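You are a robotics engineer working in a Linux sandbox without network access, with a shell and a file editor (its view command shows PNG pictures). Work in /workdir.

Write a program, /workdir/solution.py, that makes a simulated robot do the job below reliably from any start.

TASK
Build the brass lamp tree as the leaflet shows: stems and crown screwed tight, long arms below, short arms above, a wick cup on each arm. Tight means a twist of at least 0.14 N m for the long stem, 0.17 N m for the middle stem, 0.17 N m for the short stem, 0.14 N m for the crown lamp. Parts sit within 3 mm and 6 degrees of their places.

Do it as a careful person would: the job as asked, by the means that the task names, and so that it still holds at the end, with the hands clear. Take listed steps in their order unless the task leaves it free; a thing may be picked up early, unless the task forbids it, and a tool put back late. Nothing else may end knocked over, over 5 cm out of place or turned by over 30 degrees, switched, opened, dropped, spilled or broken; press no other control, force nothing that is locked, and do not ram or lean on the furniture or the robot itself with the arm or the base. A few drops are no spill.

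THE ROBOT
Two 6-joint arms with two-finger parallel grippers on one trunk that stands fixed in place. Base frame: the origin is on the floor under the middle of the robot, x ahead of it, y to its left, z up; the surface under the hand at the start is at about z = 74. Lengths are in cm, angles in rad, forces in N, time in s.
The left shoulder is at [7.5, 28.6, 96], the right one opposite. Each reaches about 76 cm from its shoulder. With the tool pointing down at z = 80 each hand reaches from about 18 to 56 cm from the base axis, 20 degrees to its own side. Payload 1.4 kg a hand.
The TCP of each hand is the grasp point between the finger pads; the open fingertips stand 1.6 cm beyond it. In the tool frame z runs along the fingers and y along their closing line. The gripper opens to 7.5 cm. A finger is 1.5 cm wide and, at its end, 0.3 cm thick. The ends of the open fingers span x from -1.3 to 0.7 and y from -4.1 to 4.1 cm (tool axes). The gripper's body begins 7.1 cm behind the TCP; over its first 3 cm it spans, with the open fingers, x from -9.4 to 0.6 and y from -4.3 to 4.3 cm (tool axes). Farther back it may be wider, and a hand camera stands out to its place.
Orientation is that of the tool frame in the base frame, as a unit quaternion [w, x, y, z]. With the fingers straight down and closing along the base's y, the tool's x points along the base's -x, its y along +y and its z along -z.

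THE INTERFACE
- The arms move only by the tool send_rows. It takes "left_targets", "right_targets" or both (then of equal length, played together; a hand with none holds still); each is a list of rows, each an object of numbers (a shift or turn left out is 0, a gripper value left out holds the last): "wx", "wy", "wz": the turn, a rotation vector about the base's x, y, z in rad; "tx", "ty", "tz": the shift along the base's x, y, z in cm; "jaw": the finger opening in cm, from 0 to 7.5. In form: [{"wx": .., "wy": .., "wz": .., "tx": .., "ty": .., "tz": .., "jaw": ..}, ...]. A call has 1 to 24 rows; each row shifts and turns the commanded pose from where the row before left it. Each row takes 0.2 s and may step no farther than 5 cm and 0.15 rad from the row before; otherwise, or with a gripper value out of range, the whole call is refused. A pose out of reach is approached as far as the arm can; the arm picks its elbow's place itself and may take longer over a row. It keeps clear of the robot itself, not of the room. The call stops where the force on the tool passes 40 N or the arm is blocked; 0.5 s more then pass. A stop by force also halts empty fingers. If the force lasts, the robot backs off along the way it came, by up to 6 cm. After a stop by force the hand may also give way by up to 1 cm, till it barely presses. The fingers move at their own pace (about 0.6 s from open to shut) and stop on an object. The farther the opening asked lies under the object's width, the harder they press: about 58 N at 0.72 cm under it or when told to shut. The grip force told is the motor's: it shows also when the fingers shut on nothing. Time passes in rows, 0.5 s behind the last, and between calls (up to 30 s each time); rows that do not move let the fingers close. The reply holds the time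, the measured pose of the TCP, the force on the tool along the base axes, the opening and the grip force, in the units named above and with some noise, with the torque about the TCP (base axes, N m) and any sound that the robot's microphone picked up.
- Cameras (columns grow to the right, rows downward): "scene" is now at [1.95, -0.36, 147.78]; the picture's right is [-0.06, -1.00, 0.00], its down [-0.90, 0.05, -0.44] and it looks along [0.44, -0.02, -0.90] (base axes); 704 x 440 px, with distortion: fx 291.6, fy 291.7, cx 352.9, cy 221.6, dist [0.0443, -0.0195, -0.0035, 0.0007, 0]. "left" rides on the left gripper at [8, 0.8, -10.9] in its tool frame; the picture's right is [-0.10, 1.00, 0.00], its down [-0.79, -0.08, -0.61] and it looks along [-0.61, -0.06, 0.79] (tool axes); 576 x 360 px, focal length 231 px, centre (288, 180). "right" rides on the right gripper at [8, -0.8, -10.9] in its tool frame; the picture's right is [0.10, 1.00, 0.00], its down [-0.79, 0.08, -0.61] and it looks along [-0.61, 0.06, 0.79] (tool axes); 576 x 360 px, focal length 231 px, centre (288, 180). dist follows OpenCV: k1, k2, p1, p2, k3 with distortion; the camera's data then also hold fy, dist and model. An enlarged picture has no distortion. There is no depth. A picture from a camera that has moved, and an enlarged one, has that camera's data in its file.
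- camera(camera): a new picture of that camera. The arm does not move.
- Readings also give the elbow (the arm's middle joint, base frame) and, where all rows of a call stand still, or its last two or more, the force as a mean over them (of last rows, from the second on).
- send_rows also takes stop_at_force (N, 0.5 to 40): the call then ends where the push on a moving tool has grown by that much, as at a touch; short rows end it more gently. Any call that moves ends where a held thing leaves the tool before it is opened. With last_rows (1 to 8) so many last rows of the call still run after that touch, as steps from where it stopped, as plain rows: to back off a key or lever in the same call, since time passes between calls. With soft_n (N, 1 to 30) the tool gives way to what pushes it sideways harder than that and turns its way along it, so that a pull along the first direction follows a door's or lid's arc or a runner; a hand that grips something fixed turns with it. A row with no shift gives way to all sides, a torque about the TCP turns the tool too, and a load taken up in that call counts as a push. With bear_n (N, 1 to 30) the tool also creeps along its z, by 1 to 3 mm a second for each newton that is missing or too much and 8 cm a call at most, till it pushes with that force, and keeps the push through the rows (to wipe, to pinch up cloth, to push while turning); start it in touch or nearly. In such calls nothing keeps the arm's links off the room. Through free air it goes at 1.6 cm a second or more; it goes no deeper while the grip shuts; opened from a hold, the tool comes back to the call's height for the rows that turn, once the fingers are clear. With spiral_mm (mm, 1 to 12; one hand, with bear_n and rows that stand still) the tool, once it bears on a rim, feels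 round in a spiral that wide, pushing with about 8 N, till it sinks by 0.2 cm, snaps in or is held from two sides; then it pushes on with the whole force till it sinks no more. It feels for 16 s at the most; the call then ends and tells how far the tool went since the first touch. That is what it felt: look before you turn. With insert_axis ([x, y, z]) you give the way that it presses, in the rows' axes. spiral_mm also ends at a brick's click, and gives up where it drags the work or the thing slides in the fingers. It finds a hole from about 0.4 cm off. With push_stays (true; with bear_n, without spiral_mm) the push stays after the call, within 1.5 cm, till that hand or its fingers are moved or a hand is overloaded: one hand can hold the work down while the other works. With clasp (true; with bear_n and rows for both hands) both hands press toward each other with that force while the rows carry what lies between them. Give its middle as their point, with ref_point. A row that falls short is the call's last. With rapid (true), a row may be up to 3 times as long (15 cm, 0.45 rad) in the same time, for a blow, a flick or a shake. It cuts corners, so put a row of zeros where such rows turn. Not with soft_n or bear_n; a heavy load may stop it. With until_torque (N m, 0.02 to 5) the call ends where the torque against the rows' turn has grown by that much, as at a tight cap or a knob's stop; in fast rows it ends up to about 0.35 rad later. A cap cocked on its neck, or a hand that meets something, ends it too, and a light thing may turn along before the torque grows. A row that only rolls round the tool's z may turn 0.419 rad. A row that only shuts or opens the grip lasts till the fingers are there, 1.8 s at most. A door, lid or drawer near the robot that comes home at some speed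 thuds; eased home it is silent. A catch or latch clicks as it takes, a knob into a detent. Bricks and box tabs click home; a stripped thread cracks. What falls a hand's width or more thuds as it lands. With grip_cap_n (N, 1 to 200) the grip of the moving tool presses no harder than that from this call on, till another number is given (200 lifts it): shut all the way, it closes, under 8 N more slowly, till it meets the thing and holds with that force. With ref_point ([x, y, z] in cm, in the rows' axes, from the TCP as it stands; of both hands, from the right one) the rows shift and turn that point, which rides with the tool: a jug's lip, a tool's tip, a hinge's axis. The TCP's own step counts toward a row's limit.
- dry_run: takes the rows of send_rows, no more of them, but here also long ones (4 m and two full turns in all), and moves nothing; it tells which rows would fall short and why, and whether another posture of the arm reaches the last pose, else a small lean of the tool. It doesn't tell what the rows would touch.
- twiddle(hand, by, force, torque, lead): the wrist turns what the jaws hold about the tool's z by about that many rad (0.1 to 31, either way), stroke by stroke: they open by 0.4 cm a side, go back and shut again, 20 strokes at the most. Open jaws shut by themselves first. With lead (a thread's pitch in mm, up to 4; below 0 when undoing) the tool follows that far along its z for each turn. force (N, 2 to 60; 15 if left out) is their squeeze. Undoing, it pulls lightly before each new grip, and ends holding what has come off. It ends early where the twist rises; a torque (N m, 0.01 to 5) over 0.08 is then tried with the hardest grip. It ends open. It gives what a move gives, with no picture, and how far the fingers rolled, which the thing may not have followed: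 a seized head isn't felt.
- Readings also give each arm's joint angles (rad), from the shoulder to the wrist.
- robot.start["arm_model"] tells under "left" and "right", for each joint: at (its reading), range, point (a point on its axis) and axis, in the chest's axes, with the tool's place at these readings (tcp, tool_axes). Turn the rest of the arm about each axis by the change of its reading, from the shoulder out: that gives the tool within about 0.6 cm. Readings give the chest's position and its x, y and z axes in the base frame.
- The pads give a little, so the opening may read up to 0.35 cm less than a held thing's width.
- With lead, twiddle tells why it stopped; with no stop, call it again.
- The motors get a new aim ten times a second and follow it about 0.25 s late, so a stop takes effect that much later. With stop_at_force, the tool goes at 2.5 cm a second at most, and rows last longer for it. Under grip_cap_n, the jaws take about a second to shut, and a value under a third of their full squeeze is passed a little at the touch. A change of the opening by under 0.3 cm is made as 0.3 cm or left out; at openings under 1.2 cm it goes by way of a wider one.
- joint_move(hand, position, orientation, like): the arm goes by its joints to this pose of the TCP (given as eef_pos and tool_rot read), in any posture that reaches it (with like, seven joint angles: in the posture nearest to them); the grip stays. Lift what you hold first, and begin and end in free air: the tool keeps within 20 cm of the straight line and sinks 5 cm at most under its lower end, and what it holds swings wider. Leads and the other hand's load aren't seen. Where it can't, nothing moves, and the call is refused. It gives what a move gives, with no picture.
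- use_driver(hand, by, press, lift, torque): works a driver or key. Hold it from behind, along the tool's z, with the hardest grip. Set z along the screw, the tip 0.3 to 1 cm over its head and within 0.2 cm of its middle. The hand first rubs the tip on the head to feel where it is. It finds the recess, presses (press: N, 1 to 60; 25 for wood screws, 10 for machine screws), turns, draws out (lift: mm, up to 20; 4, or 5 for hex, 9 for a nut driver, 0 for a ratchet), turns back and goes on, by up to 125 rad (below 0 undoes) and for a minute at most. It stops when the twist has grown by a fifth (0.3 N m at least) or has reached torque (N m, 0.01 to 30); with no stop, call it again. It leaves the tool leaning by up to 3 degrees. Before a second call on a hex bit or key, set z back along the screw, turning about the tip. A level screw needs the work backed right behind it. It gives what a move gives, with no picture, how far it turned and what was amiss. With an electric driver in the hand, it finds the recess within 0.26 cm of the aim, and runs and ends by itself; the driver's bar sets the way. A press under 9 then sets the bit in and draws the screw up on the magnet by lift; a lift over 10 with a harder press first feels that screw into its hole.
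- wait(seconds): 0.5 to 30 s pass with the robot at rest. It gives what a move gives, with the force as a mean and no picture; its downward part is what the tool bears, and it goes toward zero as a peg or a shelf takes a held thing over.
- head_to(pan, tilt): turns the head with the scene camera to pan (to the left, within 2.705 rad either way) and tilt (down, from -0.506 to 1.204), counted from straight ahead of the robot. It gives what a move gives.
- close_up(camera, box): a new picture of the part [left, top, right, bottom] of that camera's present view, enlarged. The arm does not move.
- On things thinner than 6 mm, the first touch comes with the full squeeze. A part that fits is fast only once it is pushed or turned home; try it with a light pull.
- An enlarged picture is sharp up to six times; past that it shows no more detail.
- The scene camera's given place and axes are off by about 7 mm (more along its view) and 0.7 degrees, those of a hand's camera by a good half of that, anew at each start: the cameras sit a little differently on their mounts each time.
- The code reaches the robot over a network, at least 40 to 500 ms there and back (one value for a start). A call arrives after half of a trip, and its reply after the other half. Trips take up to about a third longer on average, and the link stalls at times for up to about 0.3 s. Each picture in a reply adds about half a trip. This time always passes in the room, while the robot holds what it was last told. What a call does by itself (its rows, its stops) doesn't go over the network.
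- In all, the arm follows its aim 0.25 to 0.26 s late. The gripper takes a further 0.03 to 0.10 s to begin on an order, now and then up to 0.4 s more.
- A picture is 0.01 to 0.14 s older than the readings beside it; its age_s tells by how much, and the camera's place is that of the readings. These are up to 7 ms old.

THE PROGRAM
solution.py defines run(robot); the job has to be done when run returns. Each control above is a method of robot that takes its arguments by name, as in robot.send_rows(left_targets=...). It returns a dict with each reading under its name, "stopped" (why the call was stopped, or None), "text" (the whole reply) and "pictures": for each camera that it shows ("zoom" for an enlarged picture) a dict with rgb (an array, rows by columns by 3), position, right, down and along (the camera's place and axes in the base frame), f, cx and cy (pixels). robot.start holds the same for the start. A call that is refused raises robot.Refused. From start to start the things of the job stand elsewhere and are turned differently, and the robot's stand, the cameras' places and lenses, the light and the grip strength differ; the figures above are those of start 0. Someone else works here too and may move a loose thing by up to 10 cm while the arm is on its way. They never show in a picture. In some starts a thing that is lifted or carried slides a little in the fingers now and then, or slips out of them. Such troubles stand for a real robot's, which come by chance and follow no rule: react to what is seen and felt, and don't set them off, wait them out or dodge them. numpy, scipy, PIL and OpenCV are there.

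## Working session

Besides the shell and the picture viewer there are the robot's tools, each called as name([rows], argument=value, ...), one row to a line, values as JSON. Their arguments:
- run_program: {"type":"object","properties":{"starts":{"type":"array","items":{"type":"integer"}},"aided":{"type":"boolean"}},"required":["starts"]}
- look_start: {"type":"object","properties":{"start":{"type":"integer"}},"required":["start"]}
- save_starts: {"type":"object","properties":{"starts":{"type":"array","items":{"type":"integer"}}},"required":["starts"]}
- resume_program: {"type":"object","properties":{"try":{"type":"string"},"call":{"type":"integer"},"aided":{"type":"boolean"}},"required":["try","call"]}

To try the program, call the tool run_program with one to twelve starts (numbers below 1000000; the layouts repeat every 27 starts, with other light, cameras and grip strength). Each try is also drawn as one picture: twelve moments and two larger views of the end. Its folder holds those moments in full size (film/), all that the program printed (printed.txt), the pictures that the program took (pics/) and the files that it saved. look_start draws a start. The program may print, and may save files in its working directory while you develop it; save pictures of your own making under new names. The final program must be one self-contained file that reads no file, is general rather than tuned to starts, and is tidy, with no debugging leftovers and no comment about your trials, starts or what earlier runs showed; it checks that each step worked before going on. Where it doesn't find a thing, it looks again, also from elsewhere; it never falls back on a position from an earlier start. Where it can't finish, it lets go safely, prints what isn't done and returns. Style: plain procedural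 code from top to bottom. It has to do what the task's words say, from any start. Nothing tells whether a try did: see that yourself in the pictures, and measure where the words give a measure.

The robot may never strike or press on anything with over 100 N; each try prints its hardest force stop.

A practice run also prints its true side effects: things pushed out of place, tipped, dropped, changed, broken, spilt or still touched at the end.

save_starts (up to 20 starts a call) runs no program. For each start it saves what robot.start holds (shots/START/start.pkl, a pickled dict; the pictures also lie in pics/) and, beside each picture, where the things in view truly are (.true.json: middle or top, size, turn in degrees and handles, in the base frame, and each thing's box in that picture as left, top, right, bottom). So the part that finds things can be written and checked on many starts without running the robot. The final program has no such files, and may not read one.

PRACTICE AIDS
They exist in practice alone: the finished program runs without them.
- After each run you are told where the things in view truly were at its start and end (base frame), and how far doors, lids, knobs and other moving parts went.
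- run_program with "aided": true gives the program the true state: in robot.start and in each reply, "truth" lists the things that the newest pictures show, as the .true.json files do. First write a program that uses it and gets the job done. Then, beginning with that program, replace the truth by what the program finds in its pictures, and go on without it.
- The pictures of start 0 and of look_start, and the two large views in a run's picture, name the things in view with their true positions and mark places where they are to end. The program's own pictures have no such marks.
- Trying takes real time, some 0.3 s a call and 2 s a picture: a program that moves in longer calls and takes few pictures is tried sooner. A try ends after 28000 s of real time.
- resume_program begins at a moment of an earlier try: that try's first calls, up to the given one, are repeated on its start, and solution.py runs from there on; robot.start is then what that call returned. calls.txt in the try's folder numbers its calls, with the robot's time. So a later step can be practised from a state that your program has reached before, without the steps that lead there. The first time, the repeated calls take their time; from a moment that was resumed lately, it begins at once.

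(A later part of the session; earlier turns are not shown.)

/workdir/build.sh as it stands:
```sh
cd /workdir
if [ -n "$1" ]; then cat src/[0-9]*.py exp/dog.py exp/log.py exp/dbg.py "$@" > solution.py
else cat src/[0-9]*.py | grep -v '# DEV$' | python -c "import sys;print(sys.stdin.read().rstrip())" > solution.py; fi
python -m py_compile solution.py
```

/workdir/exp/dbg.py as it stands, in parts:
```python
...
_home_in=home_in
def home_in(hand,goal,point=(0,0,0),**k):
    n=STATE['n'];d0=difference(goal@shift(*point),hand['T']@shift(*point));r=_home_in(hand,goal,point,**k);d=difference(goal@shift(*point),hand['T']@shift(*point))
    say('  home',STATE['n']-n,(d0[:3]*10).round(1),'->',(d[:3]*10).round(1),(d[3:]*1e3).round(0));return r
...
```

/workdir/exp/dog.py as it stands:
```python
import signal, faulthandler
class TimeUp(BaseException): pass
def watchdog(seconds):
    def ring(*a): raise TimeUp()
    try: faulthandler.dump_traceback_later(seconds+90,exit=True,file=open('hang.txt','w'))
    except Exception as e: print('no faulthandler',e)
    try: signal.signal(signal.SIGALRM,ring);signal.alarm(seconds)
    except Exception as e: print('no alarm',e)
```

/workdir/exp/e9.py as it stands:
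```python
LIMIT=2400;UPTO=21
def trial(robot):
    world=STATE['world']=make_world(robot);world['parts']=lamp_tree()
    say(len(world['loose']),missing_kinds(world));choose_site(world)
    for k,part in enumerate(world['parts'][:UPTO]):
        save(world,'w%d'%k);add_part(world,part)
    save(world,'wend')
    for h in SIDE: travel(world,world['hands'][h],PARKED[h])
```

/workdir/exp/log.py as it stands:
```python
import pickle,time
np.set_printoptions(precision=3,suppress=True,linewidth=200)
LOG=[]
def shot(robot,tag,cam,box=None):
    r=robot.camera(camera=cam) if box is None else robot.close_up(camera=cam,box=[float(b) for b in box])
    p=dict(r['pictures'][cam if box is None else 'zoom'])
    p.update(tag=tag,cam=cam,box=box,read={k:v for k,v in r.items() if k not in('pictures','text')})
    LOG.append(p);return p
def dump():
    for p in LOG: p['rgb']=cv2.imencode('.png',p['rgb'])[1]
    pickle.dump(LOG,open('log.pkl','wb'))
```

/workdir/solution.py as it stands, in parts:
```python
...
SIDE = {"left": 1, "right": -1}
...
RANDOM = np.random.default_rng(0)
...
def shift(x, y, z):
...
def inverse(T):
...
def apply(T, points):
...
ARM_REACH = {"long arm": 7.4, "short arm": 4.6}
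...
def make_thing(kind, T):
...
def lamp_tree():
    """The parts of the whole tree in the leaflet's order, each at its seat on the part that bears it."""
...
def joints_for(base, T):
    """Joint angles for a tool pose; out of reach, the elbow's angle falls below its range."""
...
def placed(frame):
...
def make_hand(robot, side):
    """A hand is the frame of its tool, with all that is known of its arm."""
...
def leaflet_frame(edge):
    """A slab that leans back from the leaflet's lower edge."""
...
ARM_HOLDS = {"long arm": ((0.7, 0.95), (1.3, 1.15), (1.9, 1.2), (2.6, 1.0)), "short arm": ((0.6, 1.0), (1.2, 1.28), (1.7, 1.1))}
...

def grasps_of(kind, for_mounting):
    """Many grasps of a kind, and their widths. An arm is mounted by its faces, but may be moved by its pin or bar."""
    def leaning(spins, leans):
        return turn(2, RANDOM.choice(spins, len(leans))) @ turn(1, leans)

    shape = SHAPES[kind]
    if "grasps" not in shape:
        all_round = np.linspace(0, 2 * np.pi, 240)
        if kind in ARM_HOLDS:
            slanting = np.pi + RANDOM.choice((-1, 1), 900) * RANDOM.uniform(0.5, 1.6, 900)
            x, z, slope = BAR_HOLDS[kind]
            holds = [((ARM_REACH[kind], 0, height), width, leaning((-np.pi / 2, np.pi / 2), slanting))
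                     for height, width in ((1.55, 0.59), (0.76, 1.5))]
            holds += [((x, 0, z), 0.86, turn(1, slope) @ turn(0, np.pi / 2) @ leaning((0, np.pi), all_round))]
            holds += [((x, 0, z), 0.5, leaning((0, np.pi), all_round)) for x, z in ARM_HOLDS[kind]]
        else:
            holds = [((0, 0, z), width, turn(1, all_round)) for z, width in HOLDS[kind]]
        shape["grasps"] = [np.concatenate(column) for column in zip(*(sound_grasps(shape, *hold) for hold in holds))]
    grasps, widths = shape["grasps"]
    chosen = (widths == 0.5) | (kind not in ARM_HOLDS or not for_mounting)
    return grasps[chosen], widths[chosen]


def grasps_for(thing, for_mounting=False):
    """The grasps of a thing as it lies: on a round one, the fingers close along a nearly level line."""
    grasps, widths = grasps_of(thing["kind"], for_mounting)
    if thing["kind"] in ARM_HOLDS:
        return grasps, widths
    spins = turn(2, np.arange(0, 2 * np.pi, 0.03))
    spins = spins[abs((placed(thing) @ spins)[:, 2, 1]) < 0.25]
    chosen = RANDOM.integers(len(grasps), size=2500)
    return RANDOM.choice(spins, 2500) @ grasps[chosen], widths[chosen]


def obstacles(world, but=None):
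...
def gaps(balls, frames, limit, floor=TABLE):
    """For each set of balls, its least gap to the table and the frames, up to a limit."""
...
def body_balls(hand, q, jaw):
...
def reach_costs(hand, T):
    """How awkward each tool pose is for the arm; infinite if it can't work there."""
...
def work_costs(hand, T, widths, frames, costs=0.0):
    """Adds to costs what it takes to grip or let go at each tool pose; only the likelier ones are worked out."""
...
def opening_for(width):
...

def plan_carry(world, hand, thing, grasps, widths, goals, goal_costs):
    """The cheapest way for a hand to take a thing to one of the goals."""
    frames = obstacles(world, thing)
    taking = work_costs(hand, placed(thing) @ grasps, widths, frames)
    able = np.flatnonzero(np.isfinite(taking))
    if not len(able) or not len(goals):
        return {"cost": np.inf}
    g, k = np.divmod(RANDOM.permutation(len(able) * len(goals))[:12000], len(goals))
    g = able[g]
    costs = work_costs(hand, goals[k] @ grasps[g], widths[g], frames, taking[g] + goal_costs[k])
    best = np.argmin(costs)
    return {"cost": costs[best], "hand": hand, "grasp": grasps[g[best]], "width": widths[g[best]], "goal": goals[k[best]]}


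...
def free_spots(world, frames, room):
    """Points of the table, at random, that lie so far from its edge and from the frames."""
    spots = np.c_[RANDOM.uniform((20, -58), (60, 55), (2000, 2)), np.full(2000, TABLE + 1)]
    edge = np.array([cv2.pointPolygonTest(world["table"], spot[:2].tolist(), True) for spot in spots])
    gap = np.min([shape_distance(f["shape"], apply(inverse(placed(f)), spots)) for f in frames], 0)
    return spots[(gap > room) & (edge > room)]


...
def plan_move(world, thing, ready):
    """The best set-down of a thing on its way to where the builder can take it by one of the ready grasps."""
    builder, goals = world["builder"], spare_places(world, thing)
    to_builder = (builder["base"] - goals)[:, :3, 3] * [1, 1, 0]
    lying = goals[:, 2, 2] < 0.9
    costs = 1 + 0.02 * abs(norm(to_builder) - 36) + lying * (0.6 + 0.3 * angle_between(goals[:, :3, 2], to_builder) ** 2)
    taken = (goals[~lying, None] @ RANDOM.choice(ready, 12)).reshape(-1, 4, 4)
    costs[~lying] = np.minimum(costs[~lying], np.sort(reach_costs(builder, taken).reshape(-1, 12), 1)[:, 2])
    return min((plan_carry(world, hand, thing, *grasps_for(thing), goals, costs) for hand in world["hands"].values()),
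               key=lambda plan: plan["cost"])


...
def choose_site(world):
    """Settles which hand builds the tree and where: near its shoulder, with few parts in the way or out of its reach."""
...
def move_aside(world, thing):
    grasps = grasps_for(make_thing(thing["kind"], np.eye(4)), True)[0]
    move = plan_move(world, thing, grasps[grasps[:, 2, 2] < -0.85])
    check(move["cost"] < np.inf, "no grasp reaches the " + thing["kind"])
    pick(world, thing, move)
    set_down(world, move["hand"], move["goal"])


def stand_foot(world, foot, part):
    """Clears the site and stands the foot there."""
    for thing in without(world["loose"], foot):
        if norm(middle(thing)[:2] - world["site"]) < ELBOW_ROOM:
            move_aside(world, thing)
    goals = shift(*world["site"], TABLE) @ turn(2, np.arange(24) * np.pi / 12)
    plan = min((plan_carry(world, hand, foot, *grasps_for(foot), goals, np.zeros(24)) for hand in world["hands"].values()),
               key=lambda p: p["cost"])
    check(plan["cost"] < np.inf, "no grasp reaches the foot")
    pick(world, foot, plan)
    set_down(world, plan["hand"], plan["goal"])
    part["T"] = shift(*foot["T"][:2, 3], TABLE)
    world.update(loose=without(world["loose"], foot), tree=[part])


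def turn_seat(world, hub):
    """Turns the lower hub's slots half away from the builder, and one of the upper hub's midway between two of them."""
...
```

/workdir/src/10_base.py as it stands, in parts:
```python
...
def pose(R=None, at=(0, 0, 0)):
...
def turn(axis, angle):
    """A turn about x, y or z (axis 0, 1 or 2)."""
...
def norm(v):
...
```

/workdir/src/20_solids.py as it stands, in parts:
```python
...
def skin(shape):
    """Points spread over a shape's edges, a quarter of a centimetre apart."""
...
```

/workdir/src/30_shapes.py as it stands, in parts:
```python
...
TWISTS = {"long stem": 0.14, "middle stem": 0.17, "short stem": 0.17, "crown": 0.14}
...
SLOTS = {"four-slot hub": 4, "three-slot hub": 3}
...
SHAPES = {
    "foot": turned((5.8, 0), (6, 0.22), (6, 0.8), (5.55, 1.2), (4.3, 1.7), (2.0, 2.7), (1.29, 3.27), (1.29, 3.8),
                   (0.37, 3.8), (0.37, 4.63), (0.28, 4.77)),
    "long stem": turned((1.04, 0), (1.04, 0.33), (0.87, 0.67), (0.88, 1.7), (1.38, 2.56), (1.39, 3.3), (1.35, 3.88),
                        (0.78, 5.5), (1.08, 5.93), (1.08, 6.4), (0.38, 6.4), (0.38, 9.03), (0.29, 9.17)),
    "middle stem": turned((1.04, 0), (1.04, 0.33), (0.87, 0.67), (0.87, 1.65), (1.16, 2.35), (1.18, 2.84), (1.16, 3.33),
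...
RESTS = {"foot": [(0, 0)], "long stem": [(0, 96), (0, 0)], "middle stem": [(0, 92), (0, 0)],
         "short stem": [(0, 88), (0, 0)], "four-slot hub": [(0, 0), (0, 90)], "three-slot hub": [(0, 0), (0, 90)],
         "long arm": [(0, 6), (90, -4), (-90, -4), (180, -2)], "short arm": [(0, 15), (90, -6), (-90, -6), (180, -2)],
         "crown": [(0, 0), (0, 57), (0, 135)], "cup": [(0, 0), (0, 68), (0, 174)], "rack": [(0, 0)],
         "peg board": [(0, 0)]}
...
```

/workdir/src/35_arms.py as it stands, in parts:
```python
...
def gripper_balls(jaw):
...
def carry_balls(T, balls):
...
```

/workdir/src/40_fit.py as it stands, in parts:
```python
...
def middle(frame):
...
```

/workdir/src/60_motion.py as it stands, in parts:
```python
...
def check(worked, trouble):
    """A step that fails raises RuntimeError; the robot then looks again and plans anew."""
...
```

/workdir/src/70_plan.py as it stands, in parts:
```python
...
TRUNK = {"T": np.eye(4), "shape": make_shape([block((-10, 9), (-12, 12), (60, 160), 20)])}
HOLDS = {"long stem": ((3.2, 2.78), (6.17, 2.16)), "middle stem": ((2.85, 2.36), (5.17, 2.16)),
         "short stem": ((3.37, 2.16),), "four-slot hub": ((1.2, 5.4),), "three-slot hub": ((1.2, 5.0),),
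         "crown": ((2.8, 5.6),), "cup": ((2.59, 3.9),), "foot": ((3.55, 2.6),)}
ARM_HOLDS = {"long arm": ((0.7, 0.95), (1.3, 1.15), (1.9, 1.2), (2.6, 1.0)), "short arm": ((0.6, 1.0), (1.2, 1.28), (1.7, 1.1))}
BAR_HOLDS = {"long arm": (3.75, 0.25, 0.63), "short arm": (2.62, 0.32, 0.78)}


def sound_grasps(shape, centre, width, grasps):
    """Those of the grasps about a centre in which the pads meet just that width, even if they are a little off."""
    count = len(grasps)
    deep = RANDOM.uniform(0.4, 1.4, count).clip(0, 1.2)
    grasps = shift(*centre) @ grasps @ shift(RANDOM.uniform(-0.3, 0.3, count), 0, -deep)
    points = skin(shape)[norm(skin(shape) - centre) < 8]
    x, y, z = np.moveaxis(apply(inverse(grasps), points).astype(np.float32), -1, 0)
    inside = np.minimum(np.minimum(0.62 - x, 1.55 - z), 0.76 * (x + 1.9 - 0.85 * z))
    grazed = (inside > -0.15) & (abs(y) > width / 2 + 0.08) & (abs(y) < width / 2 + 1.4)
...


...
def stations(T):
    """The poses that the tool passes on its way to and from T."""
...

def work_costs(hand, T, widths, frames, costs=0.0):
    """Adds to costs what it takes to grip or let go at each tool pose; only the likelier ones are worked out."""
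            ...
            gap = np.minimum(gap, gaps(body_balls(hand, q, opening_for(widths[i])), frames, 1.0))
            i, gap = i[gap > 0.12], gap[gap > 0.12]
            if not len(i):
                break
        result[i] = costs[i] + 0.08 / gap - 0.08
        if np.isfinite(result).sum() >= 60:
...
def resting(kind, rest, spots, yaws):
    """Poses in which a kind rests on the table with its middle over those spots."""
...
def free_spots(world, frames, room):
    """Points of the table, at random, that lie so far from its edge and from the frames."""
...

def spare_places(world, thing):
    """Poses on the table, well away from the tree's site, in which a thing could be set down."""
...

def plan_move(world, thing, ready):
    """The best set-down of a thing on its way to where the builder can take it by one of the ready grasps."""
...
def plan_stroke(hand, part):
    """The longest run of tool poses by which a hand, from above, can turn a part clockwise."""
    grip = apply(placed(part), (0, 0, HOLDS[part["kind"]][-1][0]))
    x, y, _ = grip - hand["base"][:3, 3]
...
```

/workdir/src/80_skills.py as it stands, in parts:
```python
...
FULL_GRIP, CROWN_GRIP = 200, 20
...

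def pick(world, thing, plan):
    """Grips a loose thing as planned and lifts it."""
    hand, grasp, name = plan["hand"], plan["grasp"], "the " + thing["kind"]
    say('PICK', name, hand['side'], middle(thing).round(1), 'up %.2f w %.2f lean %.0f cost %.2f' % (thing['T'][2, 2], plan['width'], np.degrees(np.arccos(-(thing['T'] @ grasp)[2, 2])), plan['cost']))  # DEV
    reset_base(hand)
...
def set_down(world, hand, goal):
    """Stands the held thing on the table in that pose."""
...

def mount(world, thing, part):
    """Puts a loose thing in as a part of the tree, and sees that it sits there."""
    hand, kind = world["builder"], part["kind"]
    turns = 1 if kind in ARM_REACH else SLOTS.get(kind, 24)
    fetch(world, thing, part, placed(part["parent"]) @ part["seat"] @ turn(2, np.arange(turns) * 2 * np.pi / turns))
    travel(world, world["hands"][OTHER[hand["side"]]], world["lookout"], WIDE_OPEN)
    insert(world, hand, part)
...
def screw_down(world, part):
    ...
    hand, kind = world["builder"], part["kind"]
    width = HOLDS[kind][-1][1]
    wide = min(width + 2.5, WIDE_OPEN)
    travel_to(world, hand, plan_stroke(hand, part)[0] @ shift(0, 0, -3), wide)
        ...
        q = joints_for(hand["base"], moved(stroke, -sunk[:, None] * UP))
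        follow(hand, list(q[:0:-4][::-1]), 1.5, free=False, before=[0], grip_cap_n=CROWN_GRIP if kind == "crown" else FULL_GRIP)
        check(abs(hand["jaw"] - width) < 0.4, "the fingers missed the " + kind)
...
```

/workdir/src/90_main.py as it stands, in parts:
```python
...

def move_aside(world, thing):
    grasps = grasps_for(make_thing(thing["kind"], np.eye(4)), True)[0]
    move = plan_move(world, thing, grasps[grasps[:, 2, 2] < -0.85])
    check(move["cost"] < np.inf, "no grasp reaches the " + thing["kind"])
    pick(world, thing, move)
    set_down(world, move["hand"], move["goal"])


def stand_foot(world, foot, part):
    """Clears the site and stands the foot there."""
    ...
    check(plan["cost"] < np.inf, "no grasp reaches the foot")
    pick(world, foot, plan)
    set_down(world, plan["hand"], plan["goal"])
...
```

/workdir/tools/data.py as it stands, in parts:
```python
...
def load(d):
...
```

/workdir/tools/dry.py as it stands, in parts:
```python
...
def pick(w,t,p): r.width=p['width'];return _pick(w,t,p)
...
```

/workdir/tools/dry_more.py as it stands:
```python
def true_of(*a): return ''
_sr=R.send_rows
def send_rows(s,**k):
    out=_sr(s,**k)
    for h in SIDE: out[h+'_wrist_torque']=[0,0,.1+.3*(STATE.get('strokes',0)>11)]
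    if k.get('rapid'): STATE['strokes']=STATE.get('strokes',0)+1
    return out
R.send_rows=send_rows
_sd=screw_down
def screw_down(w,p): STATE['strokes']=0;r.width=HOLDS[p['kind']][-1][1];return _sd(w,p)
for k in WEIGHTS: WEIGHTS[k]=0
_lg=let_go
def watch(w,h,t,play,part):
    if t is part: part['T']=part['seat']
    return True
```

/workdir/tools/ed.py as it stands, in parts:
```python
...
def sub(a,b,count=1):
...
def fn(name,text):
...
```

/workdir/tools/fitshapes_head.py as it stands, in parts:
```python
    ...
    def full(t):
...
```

```bash
cd /workdir && sed -i "s/def home_in(hand,goal,point=(0,0,0),\*\*k)/def home_in(hand,goal,point=(0,0,0),*a,**k)/; s/_home_in(hand,goal,point,\*\*k)/_home_in(hand,goal,point,*a,**k)/" exp/dbg.py; bash build.sh exp/e9.py; timeout 300 python tools/dry.py 13 | cut -c1-200 | grep -v "PLACED\|SCREWED\|^    "
```

```text
=== layout 13
[16 48s] 21 []
[16 48s] SITE right [ 34.9 -40.7] D 30.8 crowd 2.2 cost 10.2 [ 34.  14. 118.]
[16 48s] PICK the cup right [ 41.1 -38.4  75.5] up 1.00 w 3.90 lean 1 cost 0.00
[22 60s] SET DOWN [ 33.5 -22.1  74. ] up 1.00
[27 70s] PICK the foot right [49.1  3.7 76.4] up 1.00 w 2.60 lean 26 cost 0.05
[32 81s] SET DOWN [ 34.9 -40.7  74. ] up 1.00
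[37 92s] PICK the long stem left [49.4 32.6 75.3] up -0.12 w 2.16 lean 47 cost 0.73
[43 104s] SET DOWN [51.9 -2.5 74. ] up 1.00
[48 115s] PICK the long stem right [51.9 -2.5 78.6] up 1.00 w 2.78 lean 28 cost 0.03
[58 145s] INSERT long stem lean 28
[80 175s]   over [-16.2  -1.    6.3] [ -52.  132. -280.] tcp [ 33.82 -41.41  83.51] jaw 2.78 F [0.2, -0.5, 0.1] M [0, 0, 0.1]
[81 178s]   down [-23.6   2.7  -6.8] [ -37.  178. -277.] tcp [ 33.26 -41.13  82.16] jaw 2.78 F [0.2, -0.5, 0.1] M [0, 0, 0.1]
[82 180s]   pushed [-18.2  -2.6  -6.6] [ -44.  147. -290.] tcp [ 33.67 -41.61  82.2 ] jaw 2.78 F [0.2, -0.5, 0.1] M [0, 0, 0.1]
[106 266s] PICK the four-slot hub right [34.4  4.7 74.9] up 1.00 w 5.40 lean 4 cost 0.03
[116 294s] INSERT four-slot hub lean 4
[138 322s]   over [  6.5 -27.    4.9] [ 36. -14. 654.] tcp [ 33.29 -38.45  89.86] jaw 5.40 F [0.2, -0.5, 0.1] M [0, 0, 0.4]
[139 325s]   down [  9.  -30.   -6.9] [ 67.  20. 653.] tcp [ 33.02 -38.33  88.67] jaw 5.40 F [0.2, -0.5, 0.1] M [0, 0, 0.4]
[140 327s]   pushed [ -1.8 -29.4 -31.2] [ 45.   2. 683.] tcp [ 33.97 -37.9   86.25] jaw 5.40 F [0.2, -0.5, 0.1] M [0, 0, 0.4]
[142 331s] PICK the middle stem left [38.3 33.4 75.1] up -0.04 w 2.16 lean 30 cost 0.38
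[147 341s] SET DOWN [44.9  2.6 74. ] up 1.00
[152 353s] PICK the middle stem right [44.9  2.6 78.1] up 1.00 w 2.36 lean 22 cost 0.02
[162 385s] INSERT middle stem lean 22
[185 417s]   over [-26.8  -3.5   8.9] [-122.  150. -502.] tcp [ 32.81 -41.13  91.17] jaw 2.36 F [0.2, -0.5, 0.1] M [0, 0, 0.4]
[186 420s]   down [-31.6  -1.5  -6.9] [-115.  210. -497.] tcp [ 32.51 -41.01  89.55] jaw 2.36 F [0.2, -0.5, 0.1] M [0, 0, 0.4]
[187 423s]   pushed [-27.3 -10.2  -5.1] [-121.  170. -520.] tcp [ 32.82 -41.83  89.75] jaw 2.36 F [0.2, -0.5, 0.1] M [0, 0, 0.4]
[211 508s] PICK the three-slot hub left [66.1 17.8 74.9] up 1.00 w 5.00 lean 46 cost 0.19
[217 521s] SET DOWN [35.   3.6 74. ] up 1.00
[222 530s] PICK the three-slot hub right [35.   3.6 74.9] up 1.00 w 5.00 lean 1 cost 0.02
[232 559s] INSERT three-slot hub lean 1
[235 564s]   over [-0.1  0.3  3.5] [ -6. -11.  -8.] tcp [ 34.81 -40.92  96.93] jaw 5.00 F [0.2, -0.5, 0.1] M [0, 0, 0.4]
[236 567s]   down [-0.3 -0.3 -7. ] [11. 21. -8.] tcp [ 34.84 -40.92  95.88] jaw 5.00 F [0.2, -0.5, 0.1] M [0, 0, 0.4]
[237 569s]   pushed [ -0.2  -0.1 -31.8] [-0.  0.  4.] tcp [ 34.81 -40.91  93.4 ] jaw 5.00 F [0.2, -0.5, 0.1] M [0, 0, 0.4]
[239 573s] PICK the short stem left [42.8 20.  75.1] up 0.03 w 2.16 lean 2 cost 1.90
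[245 584s] SET DOWN [38.7  4.2 75. ] up 0.03
[250 595s] PICK the short stem right [36.9  2.8 75.1] up 0.04 w 2.16 lean 15 cost 0.16
[260 627s] INSERT short stem lean 73
[282 656s]   over [3.8 0.9 7.6] [-798.  -27.  213.] tcp [ 33.72 -38.31  97.48] jaw 2.16 F [0.2, -0.5, 0.1] M [0, 0, 0.4]
[283 659s]   down [ 3.2  1.7 -6.9] [-753.    5.  227.] tcp [ 33.77 -38.34  96.18] jaw 2.16 F [0.2, -0.5, 0.1] M [0, 0, 0.4]
[284 663s]   pushed [7.2 0.8 3.6] [-799.  -32.  221.] tcp [ 34.04 -38.33  97.08] jaw 2.16 F [0.2, -0.5, 0.1] M [0, 0, 0.4]
[285 666s]   pushed [11.1 -3.3  0.5] [-813.  -43.  216.] tcp [ 34.4  -38.7   96.72] jaw 2.16 F [0.2, -0.5, 0.1] M [0, 0, 0.4]
[286 670s]   pushed [16.4 -8.7 -7.4] [-830.  -56.  210.] tcp [ 34.89 -39.21  95.87] jaw 2.16 F [0.2, -0.5, 0.1] M [0, 0, 0.4]
[310 761s] PICK the long arm right [ 61.1 -46.1  75.5] up 0.99 w 0.59 lean 44 cost 0.10
[316 775s] SET DOWN [ 45.2 -52.5  75.8] up 0.99
[322 786s] PICK the long arm right [ 42.1 -54.9  75.4] up 0.99 w 0.50 lean 34 cost 0.04
[327 797s] INSERT long arm lean 28
[330 802s]   over [-0.3  1.4  3.6] [-15. -10.  -1.] tcp [ 30.28 -42.85  90.  ] jaw 0.50 F [0.2, -0.5, 0.1] M [0, 0, 0.4]
[331 805s]   down [ 0.6 -2.9 -6.9] [20. 17. -0.] tcp [ 30.11 -42.62  88.99] jaw 0.50 F [0.2, -0.5, 0.1] M [0, 0, 0.4]
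[332 806s]   pushed [  0.   -0.2 -21.3] [-0. -0.  1.] tcp [ 30.22 -42.77  87.53] jaw 0.50 F [0.2, -0.5, 0.1] M [0, 0, 0.4]
[334 810s] PICK the long arm right [ 33.3 -12.   75.5] up 0.99 w 0.50 lean 0 cost 0.00
[341 829s] SET DOWN [ 40.6 -58.2  75.8] up 0.99
[347 843s] PICK the long arm right [ 42.9 -55.   75.4] up 0.99 w 0.50 lean 8 cost 0.07
[354 861s] INSERT long arm lean 2
[357 868s]   over [1.  0.6 3.6] [ -9. -13.  -3.] tcp [ 36.38 -43.88  90.09] jaw 0.50 F [0.2, -0.5, 0.1] M [0, 0, 0.4]
[358 871s]   down [-1.9 -1.4 -7. ] [ 8. 17. -3.] tcp [ 36.2  -43.77  88.99] jaw 0.50 F [0.2, -0.5, 0.1] M [0, 0, 0.4]
[359 872s]   pushed [ -0.   -0.  -21.2] [0. 0. 0.] tcp [ 36.34 -43.85  87.59] jaw 0.50 F [0.2, -0.5, 0.1] M [0, 0, 0.4]
[361 876s] PICK the long arm right [ 65.2 -22.3  75.4] up 0.99 w 0.50 lean 31 cost 0.22
[366 887s] SET DOWN [ 35.6 -58.8  75.8] up 0.99
[371 897s] PICK the long arm right [ 38.5 -56.3  75.4] up 0.99 w 0.50 lean 14 cost 0.27
[377 908s] INSERT long arm lean 8
[380 913s]   over [ 0.8 -0.6  3.5] [ -0. -13.   5.] tcp [ 38.84 -38.84  90.31] jaw 0.50 F [0.2, -0.5, 0.1] M [0, 0, 0.4]
[381 915s]   down [-2.1  1.4 -7. ] [ 5. 22.  5.] tcp [ 38.64 -38.81  89.18] jaw 0.50 F [0.2, -0.5, 0.1] M [0, 0, 0.4]
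[382 917s]   pushed [  0.    0.1 -21.2] [-0. -0.  0.] tcp [ 38.8  -38.83  87.81] jaw 0.50 F [0.2, -0.5, 0.1] M [0, 0, 0.4]
[384 921s] PICK the long arm left [67.9  7.1 75.5] up 1.00 w 0.59 lean 44 cost 0.29
[390 933s] SET DOWN [55.3 -2.8 75.8] up 0.99
[395 943s] PICK the long arm right [52.2 -0.5 75.4] up 0.99 w 0.50 lean 34 cost 0.11
[405 973s] INSERT long arm lean 28
[409 983s]   over [-0.3 -1.4  3.9] [  4. -17.   0.] tcp [ 32.81 -36.    90.03] jaw 0.50 F [0.2, -0.5, 0.1] M [0, 0, 0.4]
[410 986s]   down [ 0.7  3.  -6.9] [-5. 27. -0.] tcp [ 32.53 -36.06  88.99] jaw 0.50 F [0.2, -0.5, 0.1] M [0, 0, 0.4]
[411 988s]   pushed [ -0.    0.1 -21.3] [ 0.  0. -0.] tcp [ 32.72 -36.03  87.53] jaw 0.50 F [0.2, -0.5, 0.1] M [0, 0, 0.4]
[413 992s] PICK the short arm right [ 39.  -26.7  75.2] up 0.96 w 0.50 lean 2 cost 0.14
[420 1007s] INSERT short arm lean 19
[424 1018s]   over [0.  0.2 3.5] [ -6. -13.  -5.] tcp [ 33.73 -43.63  96.87] jaw 0.50 F [0.2, -0.5, 0.1] M [0, 0, 0.4]
[425 1021s]   down [-0.1 -0.7 -7. ] [ 9. 21. -5.] tcp [ 33.76 -43.64  95.81] jaw 0.50 F [0.2, -0.5, 0.1] M [0, 0, 0.4]
[426 1023s]   pushed [  0.1  -0.  -21.2] [-0.  0. -0.] tcp [ 33.76 -43.65  94.4 ] jaw 0.50 F [0.2, -0.5, 0.1] M [0, 0, 0.4]
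[428 1027s] PICK the short arm right [ 51.9 -45.5  75.2] up 0.96 w 0.50 lean 10 cost 0.05
[434 1040s] INSERT short arm lean 7
[437 1047s]   over [ 0.3 -0.1  3.4] [ -4. -13.  -0.] tcp [ 38.32 -40.05  97.58] jaw 0.50 F [0.2, -0.5, 0.1] M [0, 0, 0.4]
[438 1050s]   down [-0.5  0.3 -7. ] [ 5. 20.  0.] tcp [ 38.36 -40.06  96.48] jaw 0.50 F [0.2, -0.5, 0.1] M [0, 0, 0.4]
[439 1052s]   pushed [ -0.    0.1 -21.2] [-0.  0. -0.] tcp [ 38.34 -40.05  95.1 ] jaw 0.50 F [0.2, -0.5, 0.1] M [0, 0, 0.4]
Traceback (most recent call last):
  File "/workdir/solution.py", line 1954, in run
  File "/workdir/solution.py", line 1975, in trial
  File "/workdir/solution.py", line 1878, in add_part
  File "/workdir/solution.py", line 1781, in mount
  File "/workdir/solution.py", line 1723, in fetch
  File "/workdir/solution.py", line 990, in check
RuntimeError: no grasp reaches the short arm
[441 1056s] cpu 6
```

```bash
cd /workdir && python - <<'E'
exec(open('/workdir/tools/ed.py').read())
sub('''def grasps_of(kind, for_mounting):
    """Many grasps of a kind, and their widths. An arm is mounted by its faces, but may be moved by its pin or bar."""''','''def grasps_of(kind):
    """Many grasps of a kind, and their widths. An arm is held by its pin, the disc under it, its edges or its faces."""''')
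sub('''    grasps, widths = shape["grasps"]
    chosen = (widths == 0.5) | (kind not in ARM_HOLDS or not for_mounting)
    return grasps[chosen], widths[chosen]
''','''    return shape["grasps"]
''')
sub('def grasps_for(thing, for_mounting=False)','def grasps_for(thing)');sub('grasps_of(thing["kind"], for_mounting)','grasps_of(thing["kind"])')
sub('np.eye(4)), True)[0]','np.eye(4)))[0]')
fn('plan_carry','''
def plan_carry(world, hand, thing, goals, goal_costs=0.0):
    """The cheapest way for a hand to take a thing to one of the goals."""
    frames, (grasps, widths) = obstacles(world, thing), grasps_for(thing)
    unsure = 0.5 * (widths != 0.5) * (thing["kind"] in ARM_HOLDS)
    taking = work_costs(hand, placed(thing) @ grasps, widths, frames, unsure + thing["troubles"])
    able = np.flatnonzero(np.isfinite(taking))
    if not len(able) or not len(goals):
        return {"cost": np.inf}
    g, k = np.divmod(RANDOM.permutation(len(able) * len(goals))[:12000], len(goals))
    g = able[g]
    costs = work_costs(hand, goals[k] @ grasps[g], widths[g], frames, taking[g] + np.broadcast_to(goal_costs, len(goals))[k])
    best = np.argmin(costs)
    return {"cost": costs[best], "hand": hand, "thing": thing, "grasp": grasps[g[best]], "width": widths[g[best]],
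            "goal": goals[k[best]], "choice": k[best]}


def cheapest(plans):
    return min(plans, key=lambda plan: plan["cost"])
''')
sub('''    return min((plan_carry(world, hand, thing, *grasps_for(thing), goals, costs) for hand in world["hands"].values()),
               key=lambda plan: plan["cost"])
''','''    return cheapest(plan_carry(world, hand, thing, goals, costs) for hand in world["hands"].values())
''')
sub('''    plan = min((plan_carry(world, hand, foot, *grasps_for(foot), goals, np.zeros(24)) for hand in world["hands"].values()),
               key=lambda p: p["cost"])
''','''    plan = cheapest(plan_carry(world, hand, foot, goals) for hand in world["hands"].values())
''')
sub('(20, -58), (60, 55)','(20, -52), (60, 50)')
E
bash build.sh; cat > /tmp/a.py <<'E'
import pickle,time
exec(open('/workdir/solution.py').read())
np.set_printoptions(precision=1,suppress=True,linewidth=200)
LAY=pickle.load(open('/workdir/cache/layouts','rb'))
class R: start=pickle.load(open('/workdir/shots/0/start.pkl','rb'))
def mk(n):
    lay=LAY[n];w=dict(hands={s:make_hand(R,s) for s in SIDE},tree=[],table=lay['table'],fixtures=[leaflet_frame(lay['edge'])])
    for k in('boards','loose'): w[k]=[make_thing(a,b.copy()) for a,b in lay[k]]
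    return w
if __name__=='__main__':
  for n in sorted(LAY):
    w=mk(n);choose_site(w);P=lamp_tree();P[0]['T']=shift(*w['site'],74);w['tree']=P[:6];turn_seat(w,P[2]);turn_seat(w,P[4]);h=w['builder']
    rack=[b for b in w['boards'] if b['kind']=='rack'][0]
    for t in w['loose']:
        if 'arm' in t['kind'] and t['T'][2,2]<.93:
            w['tree']=P[:6] if t['kind']=='long arm' else P[:10]
            g,wd=grasps_for(t);T=t['T']@g;ok=np.isfinite(reach_costs(h,T));gap=np.full(len(g),-9.)
            gap[ok]=gaps(body_balls(h,joints_for(h['base'],T[ok]),opening_for(wd[ok])),obstacles(w,t),1)
            p=plan_carry(w,h,t,np.array([placed(p) for p in P if p['kind']==t['kind']]))
            print(n,h['side'][0],t['kind'][:2],'tab',apply(inverse(rack['T'])@t['T'],(0,0,0)),'pin',apply(inverse(rack['T'])@t['T'],(ARM_REACH[t['kind']],0,1.4)),{float(u):(int((gap[wd==u]>.12).sum()),round(float(gap[wd==u].max()),2)) for u in np.unique(wd)},'%.2f'%p['cost'],p.get('width'))
E
timeout 200 python /tmp/a.py
```

```text
0 r lo tab [-0.  10.3  1. ] pin [ 0.  17.8  1.1] {0.5: (0, -3.5), 0.59: (1, 0.17), 0.86: (0, -0.28), 1.5: (3, 0.38)} 0.74 1.5
0 r sh tab [ -2.4 -12.7   1. ] pin [ -7.  -13.8   1.1] {0.5: (0, -3.58), 0.59: (14, 0.38)} 0.72 0.59
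3 r sh tab [-1.9  7.3  1.1] pin [-5.2 10.8  1.2] {0.5: (0, -9.0), 0.59: (0, -0.06)} inf None
3 r sh tab [0.4 0.9 1. ] pin [-3.2 -2.3  1.5] {0.5: (0, -2.93), 0.59: (0, -0.08)} inf None
5 r lo tab [  0.4 -16.    0.4] pin [  6.9 -19.8   0.7] {0.5: (0, -9.0), 0.59: (0, -9.0), 0.86: (0, 0.07), 1.5: (0, -9.0)} inf None
6 r sh tab [ 1.  -3.8  1.1] pin [-0.3 -8.4  1.5] {0.5: (0, -3.38), 0.59: (0, -0.03)} inf None
7 r sh tab [ -8.5 -14.7   0.3] pin [ -4.5 -17.2   0.8] {0.5: (0, -5.26), 0.59: (0, -9.0)} inf None
8 r sh tab [-5.7 10.6  0.8] pin [-1.1 11.8  1.9] {0.5: (0, -2.01), 0.59: (46, 0.48)} 0.69 0.59
9 r lo tab [-8.2 -3.   0.3] pin [ -8.8 -10.5   0.9] {0.5: (0, -3.57), 0.59: (4, 0.19), 0.86: (0, 0.1), 1.5: (0, 0.02)} 0.94 0.59
10 r lo tab [-4.7 12.1  1. ] pin [-9.3  6.1  1. ] {0.5: (0, -9.0), 0.59: (3, 0.17), 0.86: (16, 0.54), 1.5: (2, 0.22)} 1.56 0.86
11 r sh tab [11.2 -8.1  0.3] pin [  7.9 -11.6   0.8] {0.5: (0, -3.44), 0.59: (0, -9.0)} inf None
12 r lo tab [-4.8 -3.7  1. ] pin [ -5.8 -11.1   0.8] {0.5: (0, -9.0), 0.59: (0, 0.01), 0.86: (0, 0.11), 1.5: (7, 0.23)} 1.33 1.5
13 r sh tab [-4.2  0.8  1. ] pin [-1.1 -2.8  1.4] {0.5: (0, -9.0), 0.59: (0, -0.08)} inf None
15 r lo tab [ 7.5 14.9  0.3] pin [ 0.8 18.3  0.8] {0.5: (0, -3.91), 0.59: (0, -0.17), 0.86: (0, 0.02), 1.5: (0, 0.02)} inf None
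15 r sh tab [-3.3  3.3  1.1] pin [-1.1  7.6  1.5] {0.5: (0, -9.0), 0.59: (2, 0.15)} inf 0.59
16 r sh tab [ -1.3 -14.8   0.7] pin [  1.1 -10.8   1.8] {0.5: (0, -9.0), 0.59: (0, -0.14)} inf None
20 r sh tab [ 1.5 -8.6  1.1] pin [-2.3 -5.6  1.5] {0.5: (0, -2.88), 0.59: (2, 0.15)} inf 0.59
23 r sh tab [-11.1  -3.9   0.3] pin [-6.4 -3.2  0.8] {0.5: (0, -9.0), 0.59: (6, 0.27)} 1.40 0.59
23 r lo tab [-21.2 -13.9   1.7] pin [-16.7 -19.7   0.5] {0.5: (15, 0.32), 0.59: (0, -9.0), 0.86: (0, -9.0), 1.5: (0, -9.0)} inf 0.5
24 r sh tab [ 0.3 -0.7  1.1] pin [-1.4 -5.2  1.6] {0.5: (0, -9.0), 0.59: (0, 0.01)} inf None
24 r sh tab [1.  9.1 1.1] pin [-2.9  6.5  1.6] {0.5: (0, -2.97), 0.59: (0, 0.01)} inf None
25 r sh tab [ 0.7 -0.2  1.1] pin [-0.3 -4.9  1.4] {0.5: (0, -9.0), 0.59: (0, -0.12)} inf None
```

```bash
cd /workdir && python - <<'E'
exec(open('/workdir/tools/ed.py').read())
fn('sound_grasps','''
def sound_grasps(shape, holds, reach, shallowest):
    """Grasps round these holds, centred on what lies within reach between the pads, that bear a small error."""
    depths = np.minimum(RANDOM.uniform(-0.8, 0.3, len(holds)), 0) + shallowest
    grasps = holds @ shift(RANDOM.uniform(-0.3, 0.3, len(holds)), 0, -depths)
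    x, y, z = np.moveaxis(apply(inverse(grasps), skin(shape)).astype(np.float32), -1, 0)
    inside = np.minimum(np.minimum(0.62 - x, 1.55 - z), 0.76 * (x + 1.9 - 0.85 * z))
    one, two = (np.where((inside > 0.22) & (abs(y) < reach), side * y, -9).max(1) for side in (1, -1))
    beyond = np.maximum(y - one[:, None], -y - two[:, None])
    grazed = np.any((inside > -0.15) & (beyond > 0.1) & (beyond < 1.4), 1)
    sound = ~grazed & (one + two > 0.45) & (one + two < 5.9) & (z.min(1) > -6.3)
    return (grasps @ shift(0, (one - two) / 2, 0))[sound], (one + two)[sound]
''')
fn('grasps_of','''
def grasps_of(kind):
    """Many grasps of a kind, and their widths. An arm is held by its faces, or else by its pin, its tab or its edges."""
    shape, count = SHAPES[kind], 400
    if "grasps" not in shape:
        all_round, flips = turn(1, np.linspace(0, 2 * np.pi, count)), turn(2, np.pi * np.arange(count))
        if kind in ARM_HOLDS:
            families = [(shift(x, 0, z) @ flips @ all_round, 1, 1.2) for x, z in ARM_HOLDS[kind]]
            for x, z, shallowest in ((ARM_REACH[kind], 1.6, 1.3), (ARM_REACH[kind], 1.2, 1.3), (0, -1, 1.45)) * 2:
                families.append((shift(x, 0, z) @ turn(2, np.pi / 2) @ flips @ all_round, 0.8, shallowest))
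            for reach in (1.1, 9) * 6:
                across = pose(at=RANDOM.choice(skin(shape), count) * [1, 0, 1]) @ flips @ all_round @ turn(0, np.pi / 2)
                families.append((across @ turn(1, RANDOM.normal(0, 0.35, count)), reach, 1.45))
        else:
            families = [(shift(0, 0, z) @ all_round, 3, 1.2) for z in HOLDS[kind]]
        shape["grasps"] = [np.concatenate(column) for column in zip(*(sound_grasps(shape, *f) for f in families))]
    return shape["grasps"]
''')
s=open('/workdir/src/70_plan.py').read()
i=s.index('HOLDS = {"long stem"');j=s.index('ARM_HOLDS =')
s=s[:i]+'''HOLDS = {"long stem": (3.2, 6.17), "middle stem": (2.85, 5.17), "short stem": (3.37,), "four-slot hub": (1.2,),
         "three-slot hub": (1.2,), "crown": (2.8,), "cup": (2.59,), "foot": (3.55,)}
'''+s[j:]
s=s.replace('BAR_HOLDS = {"long arm": (3.75, 0.25, 0.63), "short arm": (2.62, 0.32, 0.78)}\n','')
s=s.replace('(widths != 0.5)','(widths > 0.52)')
s=s.replace('''            i, gap = i[gap > 0.12], gap[gap > 0.12]''','''            i, gap = i[gap > 0], gap[gap > 0]''').replace('0.08 / gap - 0.08','0.1 / (gap + 0.11) - 0.09')
open('/workdir/src/70_plan.py','w').write(s)
sub('HOLDS[part["kind"]][-1][0]','HOLDS[part["kind"]][-1]')
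sub('''    width = HOLDS[kind][-1][1]
''','''    width, grip = (5.6, CROWN_GRIP) if kind == "crown" else (2.16, FULL_GRIP)
''')
sub('grip_cap_n=CROWN_GRIP if kind == "crown" else FULL_GRIP','grip_cap_n=grip')
fn('spare_places','''
def spare_places(world, thing, rest):
    """Poses on the table, well away from the tree's site, in which a thing could be set down."""
    spots = free_spots(world, obstacles(world, thing), thing["shape"]["radius"] + 2)
    spots = spots[norm(spots[:, :2] - world["site"]) > 16][:300]
    return resting(thing["kind"], rest, spots, RANDOM.uniform(0, 2 * np.pi, len(spots)))
''')
fn('plan_move','''
def plan_move(world, thing, grasps, widths, costs):
    """The best set-down of a thing that the builder is to take next by one of these grasps, at these costs."""
    builder, plans = world["builder"], []
    for rest in RESTS[thing["kind"]]:
        goals = spare_places(world, thing, rest)
        if len(goals):
            gap = gaps(carry_balls(goals[0] @ grasps, gripper_balls(opening_for(widths))), [], 1.0)
            likely = np.argsort(costs + tightness(gap) + RANDOM.uniform(0, 0.3, len(gap)))[:25]
            taking = reach_costs(builder, (goals[:, None] @ grasps[likely]).reshape(-1, 4, 4)).reshape(len(goals), -1)
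            after = np.minimum(np.min(taking + (costs + tightness(gap))[likely], 1), 5 - 2 * goals[:, 2, 2])
            after += 0.02 * abs(norm((goals - builder["base"])[:, :2, 3]) - 36)
            plans += [plan_carry(world, hand, thing, goals, 1 + after) for hand in world["hands"].values()]
    return cheapest(plans)
''')
sub('''    return min(plans, key=lambda plan: plan["cost"])''','''    return min(plans, key=lambda plan: plan["cost"], default={"cost": np.inf})''')
sub('costs[i] + 0.1 / (gap + 0.11) - 0.09','costs[i] + tightness(gap)')
sub('''def work_costs(''','''def tightness(gap):
    return np.where(gap > 0, 0.1 / (abs(gap) + 0.11) - 0.09, np.inf)


def work_costs(''')
fn('grasps_for','''
def grasps_for(thing):
    """A thing's grasps as it lies, their widths and costs: on a round one, the fingers close along a nearly level line."""
    grasps, widths = grasps_of(thing["kind"])
    if thing["kind"] in ARM_HOLDS:
        return grasps, widths, 0.5 * (widths > 0.52)
    spins = turn(2, np.arange(0, 2 * np.pi, 0.03))
    spins = spins[abs((placed(thing) @ spins)[:, 2, 1]) < 0.25]
    chosen = RANDOM.integers(len(grasps), size=2500)
    return RANDOM.choice(spins, 2500) @ grasps[chosen], widths[chosen], np.zeros(2500)
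''')
sub('''    frames, (grasps, widths) = obstacles(world, thing), grasps_for(thing)
    unsure = 0.5 * (widths > 0.52) * (thing["kind"] in ARM_HOLDS)
    taking = work_costs(hand, placed(thing) @ grasps, widths, frames, unsure + thing["troubles"])
''','''    frames, (grasps, widths, costs) = obstacles(world, thing), grasps_for(thing)
    taking = work_costs(hand, placed(thing) @ grasps, widths, frames, costs + thing["troubles"])
''')
fn('fetch','''
def fetch(world, things, parts):
    """Gets one of the things into the builder's hand by a grasp that suits one of the parts, and returns that part.

    If need be, it is set down on the way, by either hand.
    """
    builder, kind = world["builder"], parts[0]["kind"]
    turns = turn(2, np.linspace(0, 2 * np.pi, 1 if kind in ARM_REACH else SLOTS.get(kind, 24), endpoint=False))
    goals = np.vstack([placed(part["parent"]) @ part["seat"] @ turns for part in parts])
    grasps, widths, costs = (np.repeat(a, len(parts), 0) for a in grasps_for(make_thing(kind, np.eye(4))))
    costs = work_costs(builder, RANDOM.choice(goals, len(grasps)) @ grasps, widths, world["tree"], costs, 1000)
    check(np.isfinite(costs).any(), "no grasp suits the place of the " + kind)
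    ready = [a[np.isfinite(costs)] for a in (grasps, widths, costs)]
    for _ in range(4):
        plan = direct = cheapest(plan_carry(world, builder, thing, goals) for thing in things)
        if direct["cost"] > costs.min() + 1.2:
            plan = cheapest([direct] + [plan_move(world, thing, *ready) for thing in things])
        check(plan["cost"] < np.inf, "no grasp reaches the " + kind)
        pick(world, plan)
        if plan is direct:
            part = parts[plan["choice"] // len(turns)]
            part["seat"] = part["seat"] @ turns[plan["choice"] % len(turns)]
            return part
        set_down(world, plan["hand"], plan["goal"])
        things = [plan["thing"]]
    check(False, "the " + kind + " does not come to hand")
''')
fn('work_costs','''
def work_costs(hand, T, widths, frames, costs, enough=60):
    """Adds to costs what it takes to grip or let go at each tool pose, the likeliest first, until enough will do."""
    costs = costs + reach_costs(hand, T)
    order = np.argsort(costs + RANDOM.uniform(0, 0.15, len(T)))[:min(np.isfinite(costs).sum(), 3000)]
    result = np.full(len(T), np.inf)
    for first in range(0, len(order), 150):
        i = order[first:first + 150]
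        gap = np.full(len(i), 1.0)
        for k in range(5):
            q = joints_for(hand["base"], stations(T[i])[k])
            gap = np.minimum(gap, gaps(body_balls(hand, q, opening_for(widths[i])), frames, 1.0))
            i, gap = i[gap > 0], gap[gap > 0]
            if not len(i):
                break
        result[i] = costs[i] + tightness(gap)
        if np.isfinite(result).sum() >= enough:
            break
    return result
''')
sub('''def pick(world, thing, plan):
    """Grips a loose thing as planned and lifts it."""
    hand, grasp, name = plan["hand"], plan["grasp"], "the " + thing["kind"]
''','''def pick(world, plan):
    """Grips a loose thing as planned and lifts it."""
    hand, thing, grasp, name = plan["hand"], plan["thing"], plan["grasp"], "the " + plan["thing"]["kind"]
''')
sub('''def mount(world, thing, part):
    """Puts a loose thing in as a part of the tree, and sees that it sits there."""
    hand, kind = world["builder"], part["kind"]
    turns = 1 if kind in ARM_REACH else SLOTS.get(kind, 24)
    fetch(world, thing, part, placed(part["parent"]) @ part["seat"] @ turn(2, np.arange(turns) * 2 * np.pi / turns))
''','''def mount(world, part):
    """Puts the thing in the builder's hand in as a part of the tree, and sees that it sits there."""
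    hand, kind = world["builder"], part["kind"]
''')
fn('move_aside','''
def move_aside(world, thing):
    grasps, widths, costs = grasps_for(make_thing(thing["kind"], np.eye(4)))
    plan = plan_move(world, thing, grasps, widths, costs + 1 + grasps[:, 2, 2])
    check(plan["cost"] < np.inf, "no grasp reaches the " + thing["kind"])
    pick(world, plan)
    set_down(world, plan["hand"], plan["goal"])
''')
sub('pick(world, foot, plan)','pick(world, plan)')
fn('add_part','''
def add_part(world):
    """Does the next step of the leaflet. An arm may go into any free slot of its hub."""
    due = [part for part in world["parts"] if not part["done"]]
    part, kind = due[0], due[0]["kind"]
    things = sorted((thing for thing in world["loose"] if thing["kind"] == kind),
                    key=lambda thing: norm(middle(thing)[:2] - world["site"]) + 100 * thing["troubles"])
    if kind == "foot":
        stand_foot(world, things[0], part)
    else:
        if kind in SLOTS:
            turn_seat(world, part)
        part = fetch(world, things, [p for p in due if p["kind"] == kind]) if kind in ARM_REACH else fetch(world, things[:1], [part])
        mount(world, part)
    if kind in TWISTS:
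        screw_down(world, part)
    part["done"] = True
''')
E
sed -i 's/add_part(world,part)/add_part(world)/' exp/e9.py; sed -i 's/def pick(w,t,p): r.width=p\[.width.\];return _pick(w,t,p)/def pick(w,p): r.width=p["width"];return _pick(w,p)/' tools/dry.py; sed -i "s/r.width=HOLDS\[p\['kind'\]\]\[-1\]\[1\]/r.width=5.6 if p['kind']=='crown' else 2.16/" tools/dry_more.py
cat > tools/dryall.sh <<'E'
cd /workdir
(timeout 550 python tools/dry.py $(seq 0 2 25) > /tmp/d0.txt 2>&1 & timeout 550 python tools/dry.py $(seq 1 2 25) > /tmp/d1.txt 2>&1; wait)
cat /tmp/d0.txt /tmp/d1.txt | awk '/=== layout/{n=$3;p=0;e="";t=""} /SITE/{s=$0;sub(/.*SITE /,"",s);sub(/cost.*/,"",s)} /PICK/{p++; if($NF>1.6)t=t" "$5 substr($6,1,1) "=" $NF} /Error/{e=$0} /cpu/{print n,s,"picks",p,$2,$4,t,e}' | sort -n
E
bash build.sh exp/e9.py; bash tools/dryall.sh
```

```text
0 right [ 36.9 -16.1] D 33.9 crowd 2.5  picks 15 817s] 8  RuntimeError: no free way for the right arm
1 right [ 34.4 -15.2] D 32.0 crowd 3.5  picks 15 788s] 6  RuntimeError: no grasp reaches the long arm
2 left [35.1 22.4] D 30.1 crowd 0.7  picks 14 712s] 13  RuntimeError: no grasp reaches the long arm
3 right [ 28.8 -48.9] D 29.7 crowd 1.5  picks 13 739s] 12  longs=1.74 middles=2.03 RuntimeError: no free way for the right arm
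4 right [ 34.  -37.5] D 29.0 crowd 2.1  picks 12 684s] 18  longs=1.64 RuntimeError: no free way for the right arm
5 right [28.9 -7.2] D 32.3 crowd 2.2  picks 15 762s] 18  middles=1.80 longa=1.68 RuntimeError: no free way for the right arm
6 right [27.9 -3.2] D 34.7 crowd 2.1  picks 21 919s] 27  shorta=6.74 shorta=6.72 shorta=6.25 shorta=6.24 RuntimeError: the short arm does not come to hand
7 right [ 39.1 -24.7] D 33.6 crowd 3.7  picks 24 944s] 25  longs=6.89 longs=2.07 middles=1.68 longa=1.92 shorta=7.15 shorta=6.76 shorta=6.49 shorta=6.39 RuntimeError: the short arm does not come to hand
8 right [ 34.1 -11.9] D 33.4 crowd 3.4  picks 30 1311s] 40  longa=4.52 longs=1.65 shorts=1.61 longa=1.78 
9 right [ 31.8 -45.1] D 29.9 crowd 1.4  picks 7 457s] 27  longs=1.78 middles=1.91 RuntimeError: no grasp reaches the short stem
10 right [29.7 -8. ] D 32.3 crowd 1.2  picks 25 1142s] 50  longa=2.71 
11 right [ 34.1 -44.3] D 31.5 crowd 1.3  picks 18 865s] 34  middles=1.61 shorta=6.94 shorta=6.69 shorta=6.68 shorta=6.66 RuntimeError: the short arm does not come to hand
12 right [ 39.7 -40.8] D 35.4 crowd 2.2  picks 6 312s] 52  longs=6.71 longs=2.52 RuntimeError: no grasp reaches the middle stem
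13 right [ 33.8 -49.8] D 34.1 crowd 1.9  picks 25 1237s] 44  longs=1.67 middles=1.71 longa=1.91 shorta=1.66 RuntimeError: no grasp reaches the cup
14 right [32.3 -9.4] D 33.4 crowd 1.3  picks 27 1228s] 62  longs=1.70 shorts=1.71 RuntimeError: no grasp reaches the cup
15 right [ 36.8 -17.4] D 33.3 crowd 2.5  picks 18 876s] 50  longa=6.89 longa=6.77 longa=6.73 longa=2.78 RuntimeError: the long arm does not come to hand
16 right [ 34.8 -44.1] D 32.1 crowd 1.3  picks 12 689s] 67  longs=1.94 RuntimeError: no free way for the right arm
17 left [33.6 45.2] D 31.5 crowd 1.4  picks 27 1267s] 60  shorta=1.61 
18 right [ 38.6 -41.4] D 34.5 crowd 3.2  picks 17 849s] 75  longa=4.76 longs=1.91 four-sloth=1.68 middles=2.10 shorts=1.69 longa=2.47 RuntimeError: no free way for the right arm
19 right [ 40.3 -26.2] D 34.5 crowd 2.8  picks 18 805s] 67  longs=1.76 RuntimeError: no free way for the right arm
20 right [26.1 -5.1] D 32.0 crowd 2.2  picks 16 779s] 81  middles=2.15 RuntimeError: the long arm does not come to hand
21 right [ 34.3 -40.3] D 30.1 crowd 3.4  picks 27 1226s] 77  longs=1.71 longa=1.72 shorta=1.63 
22 right [ 34.7 -16.7] D 31.6 crowd 2.4  picks 21 1045s] 92  RuntimeError: no free way for the right arm
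23 right [ 34.9 -19. ] D 30.9 crowd 2.6  picks 14 708s] 84  three-sloth=1.75 RuntimeError: no free way for the right arm
24 right [30.5 -7.8] D 33.1 crowd 1.3  picks 17 811s] 101  longs=1.64 shorta=1.88 shorta=1.68 RuntimeError: the short arm does not come to hand
25 right [ 28.2 -49.9] D 29.8 crowd 1.5  picks 21 923s] 91  shorta=6.33 shorta=6.27 shorta=6.26 shorta=6.26 RuntimeError: the short arm does not come to hand
```

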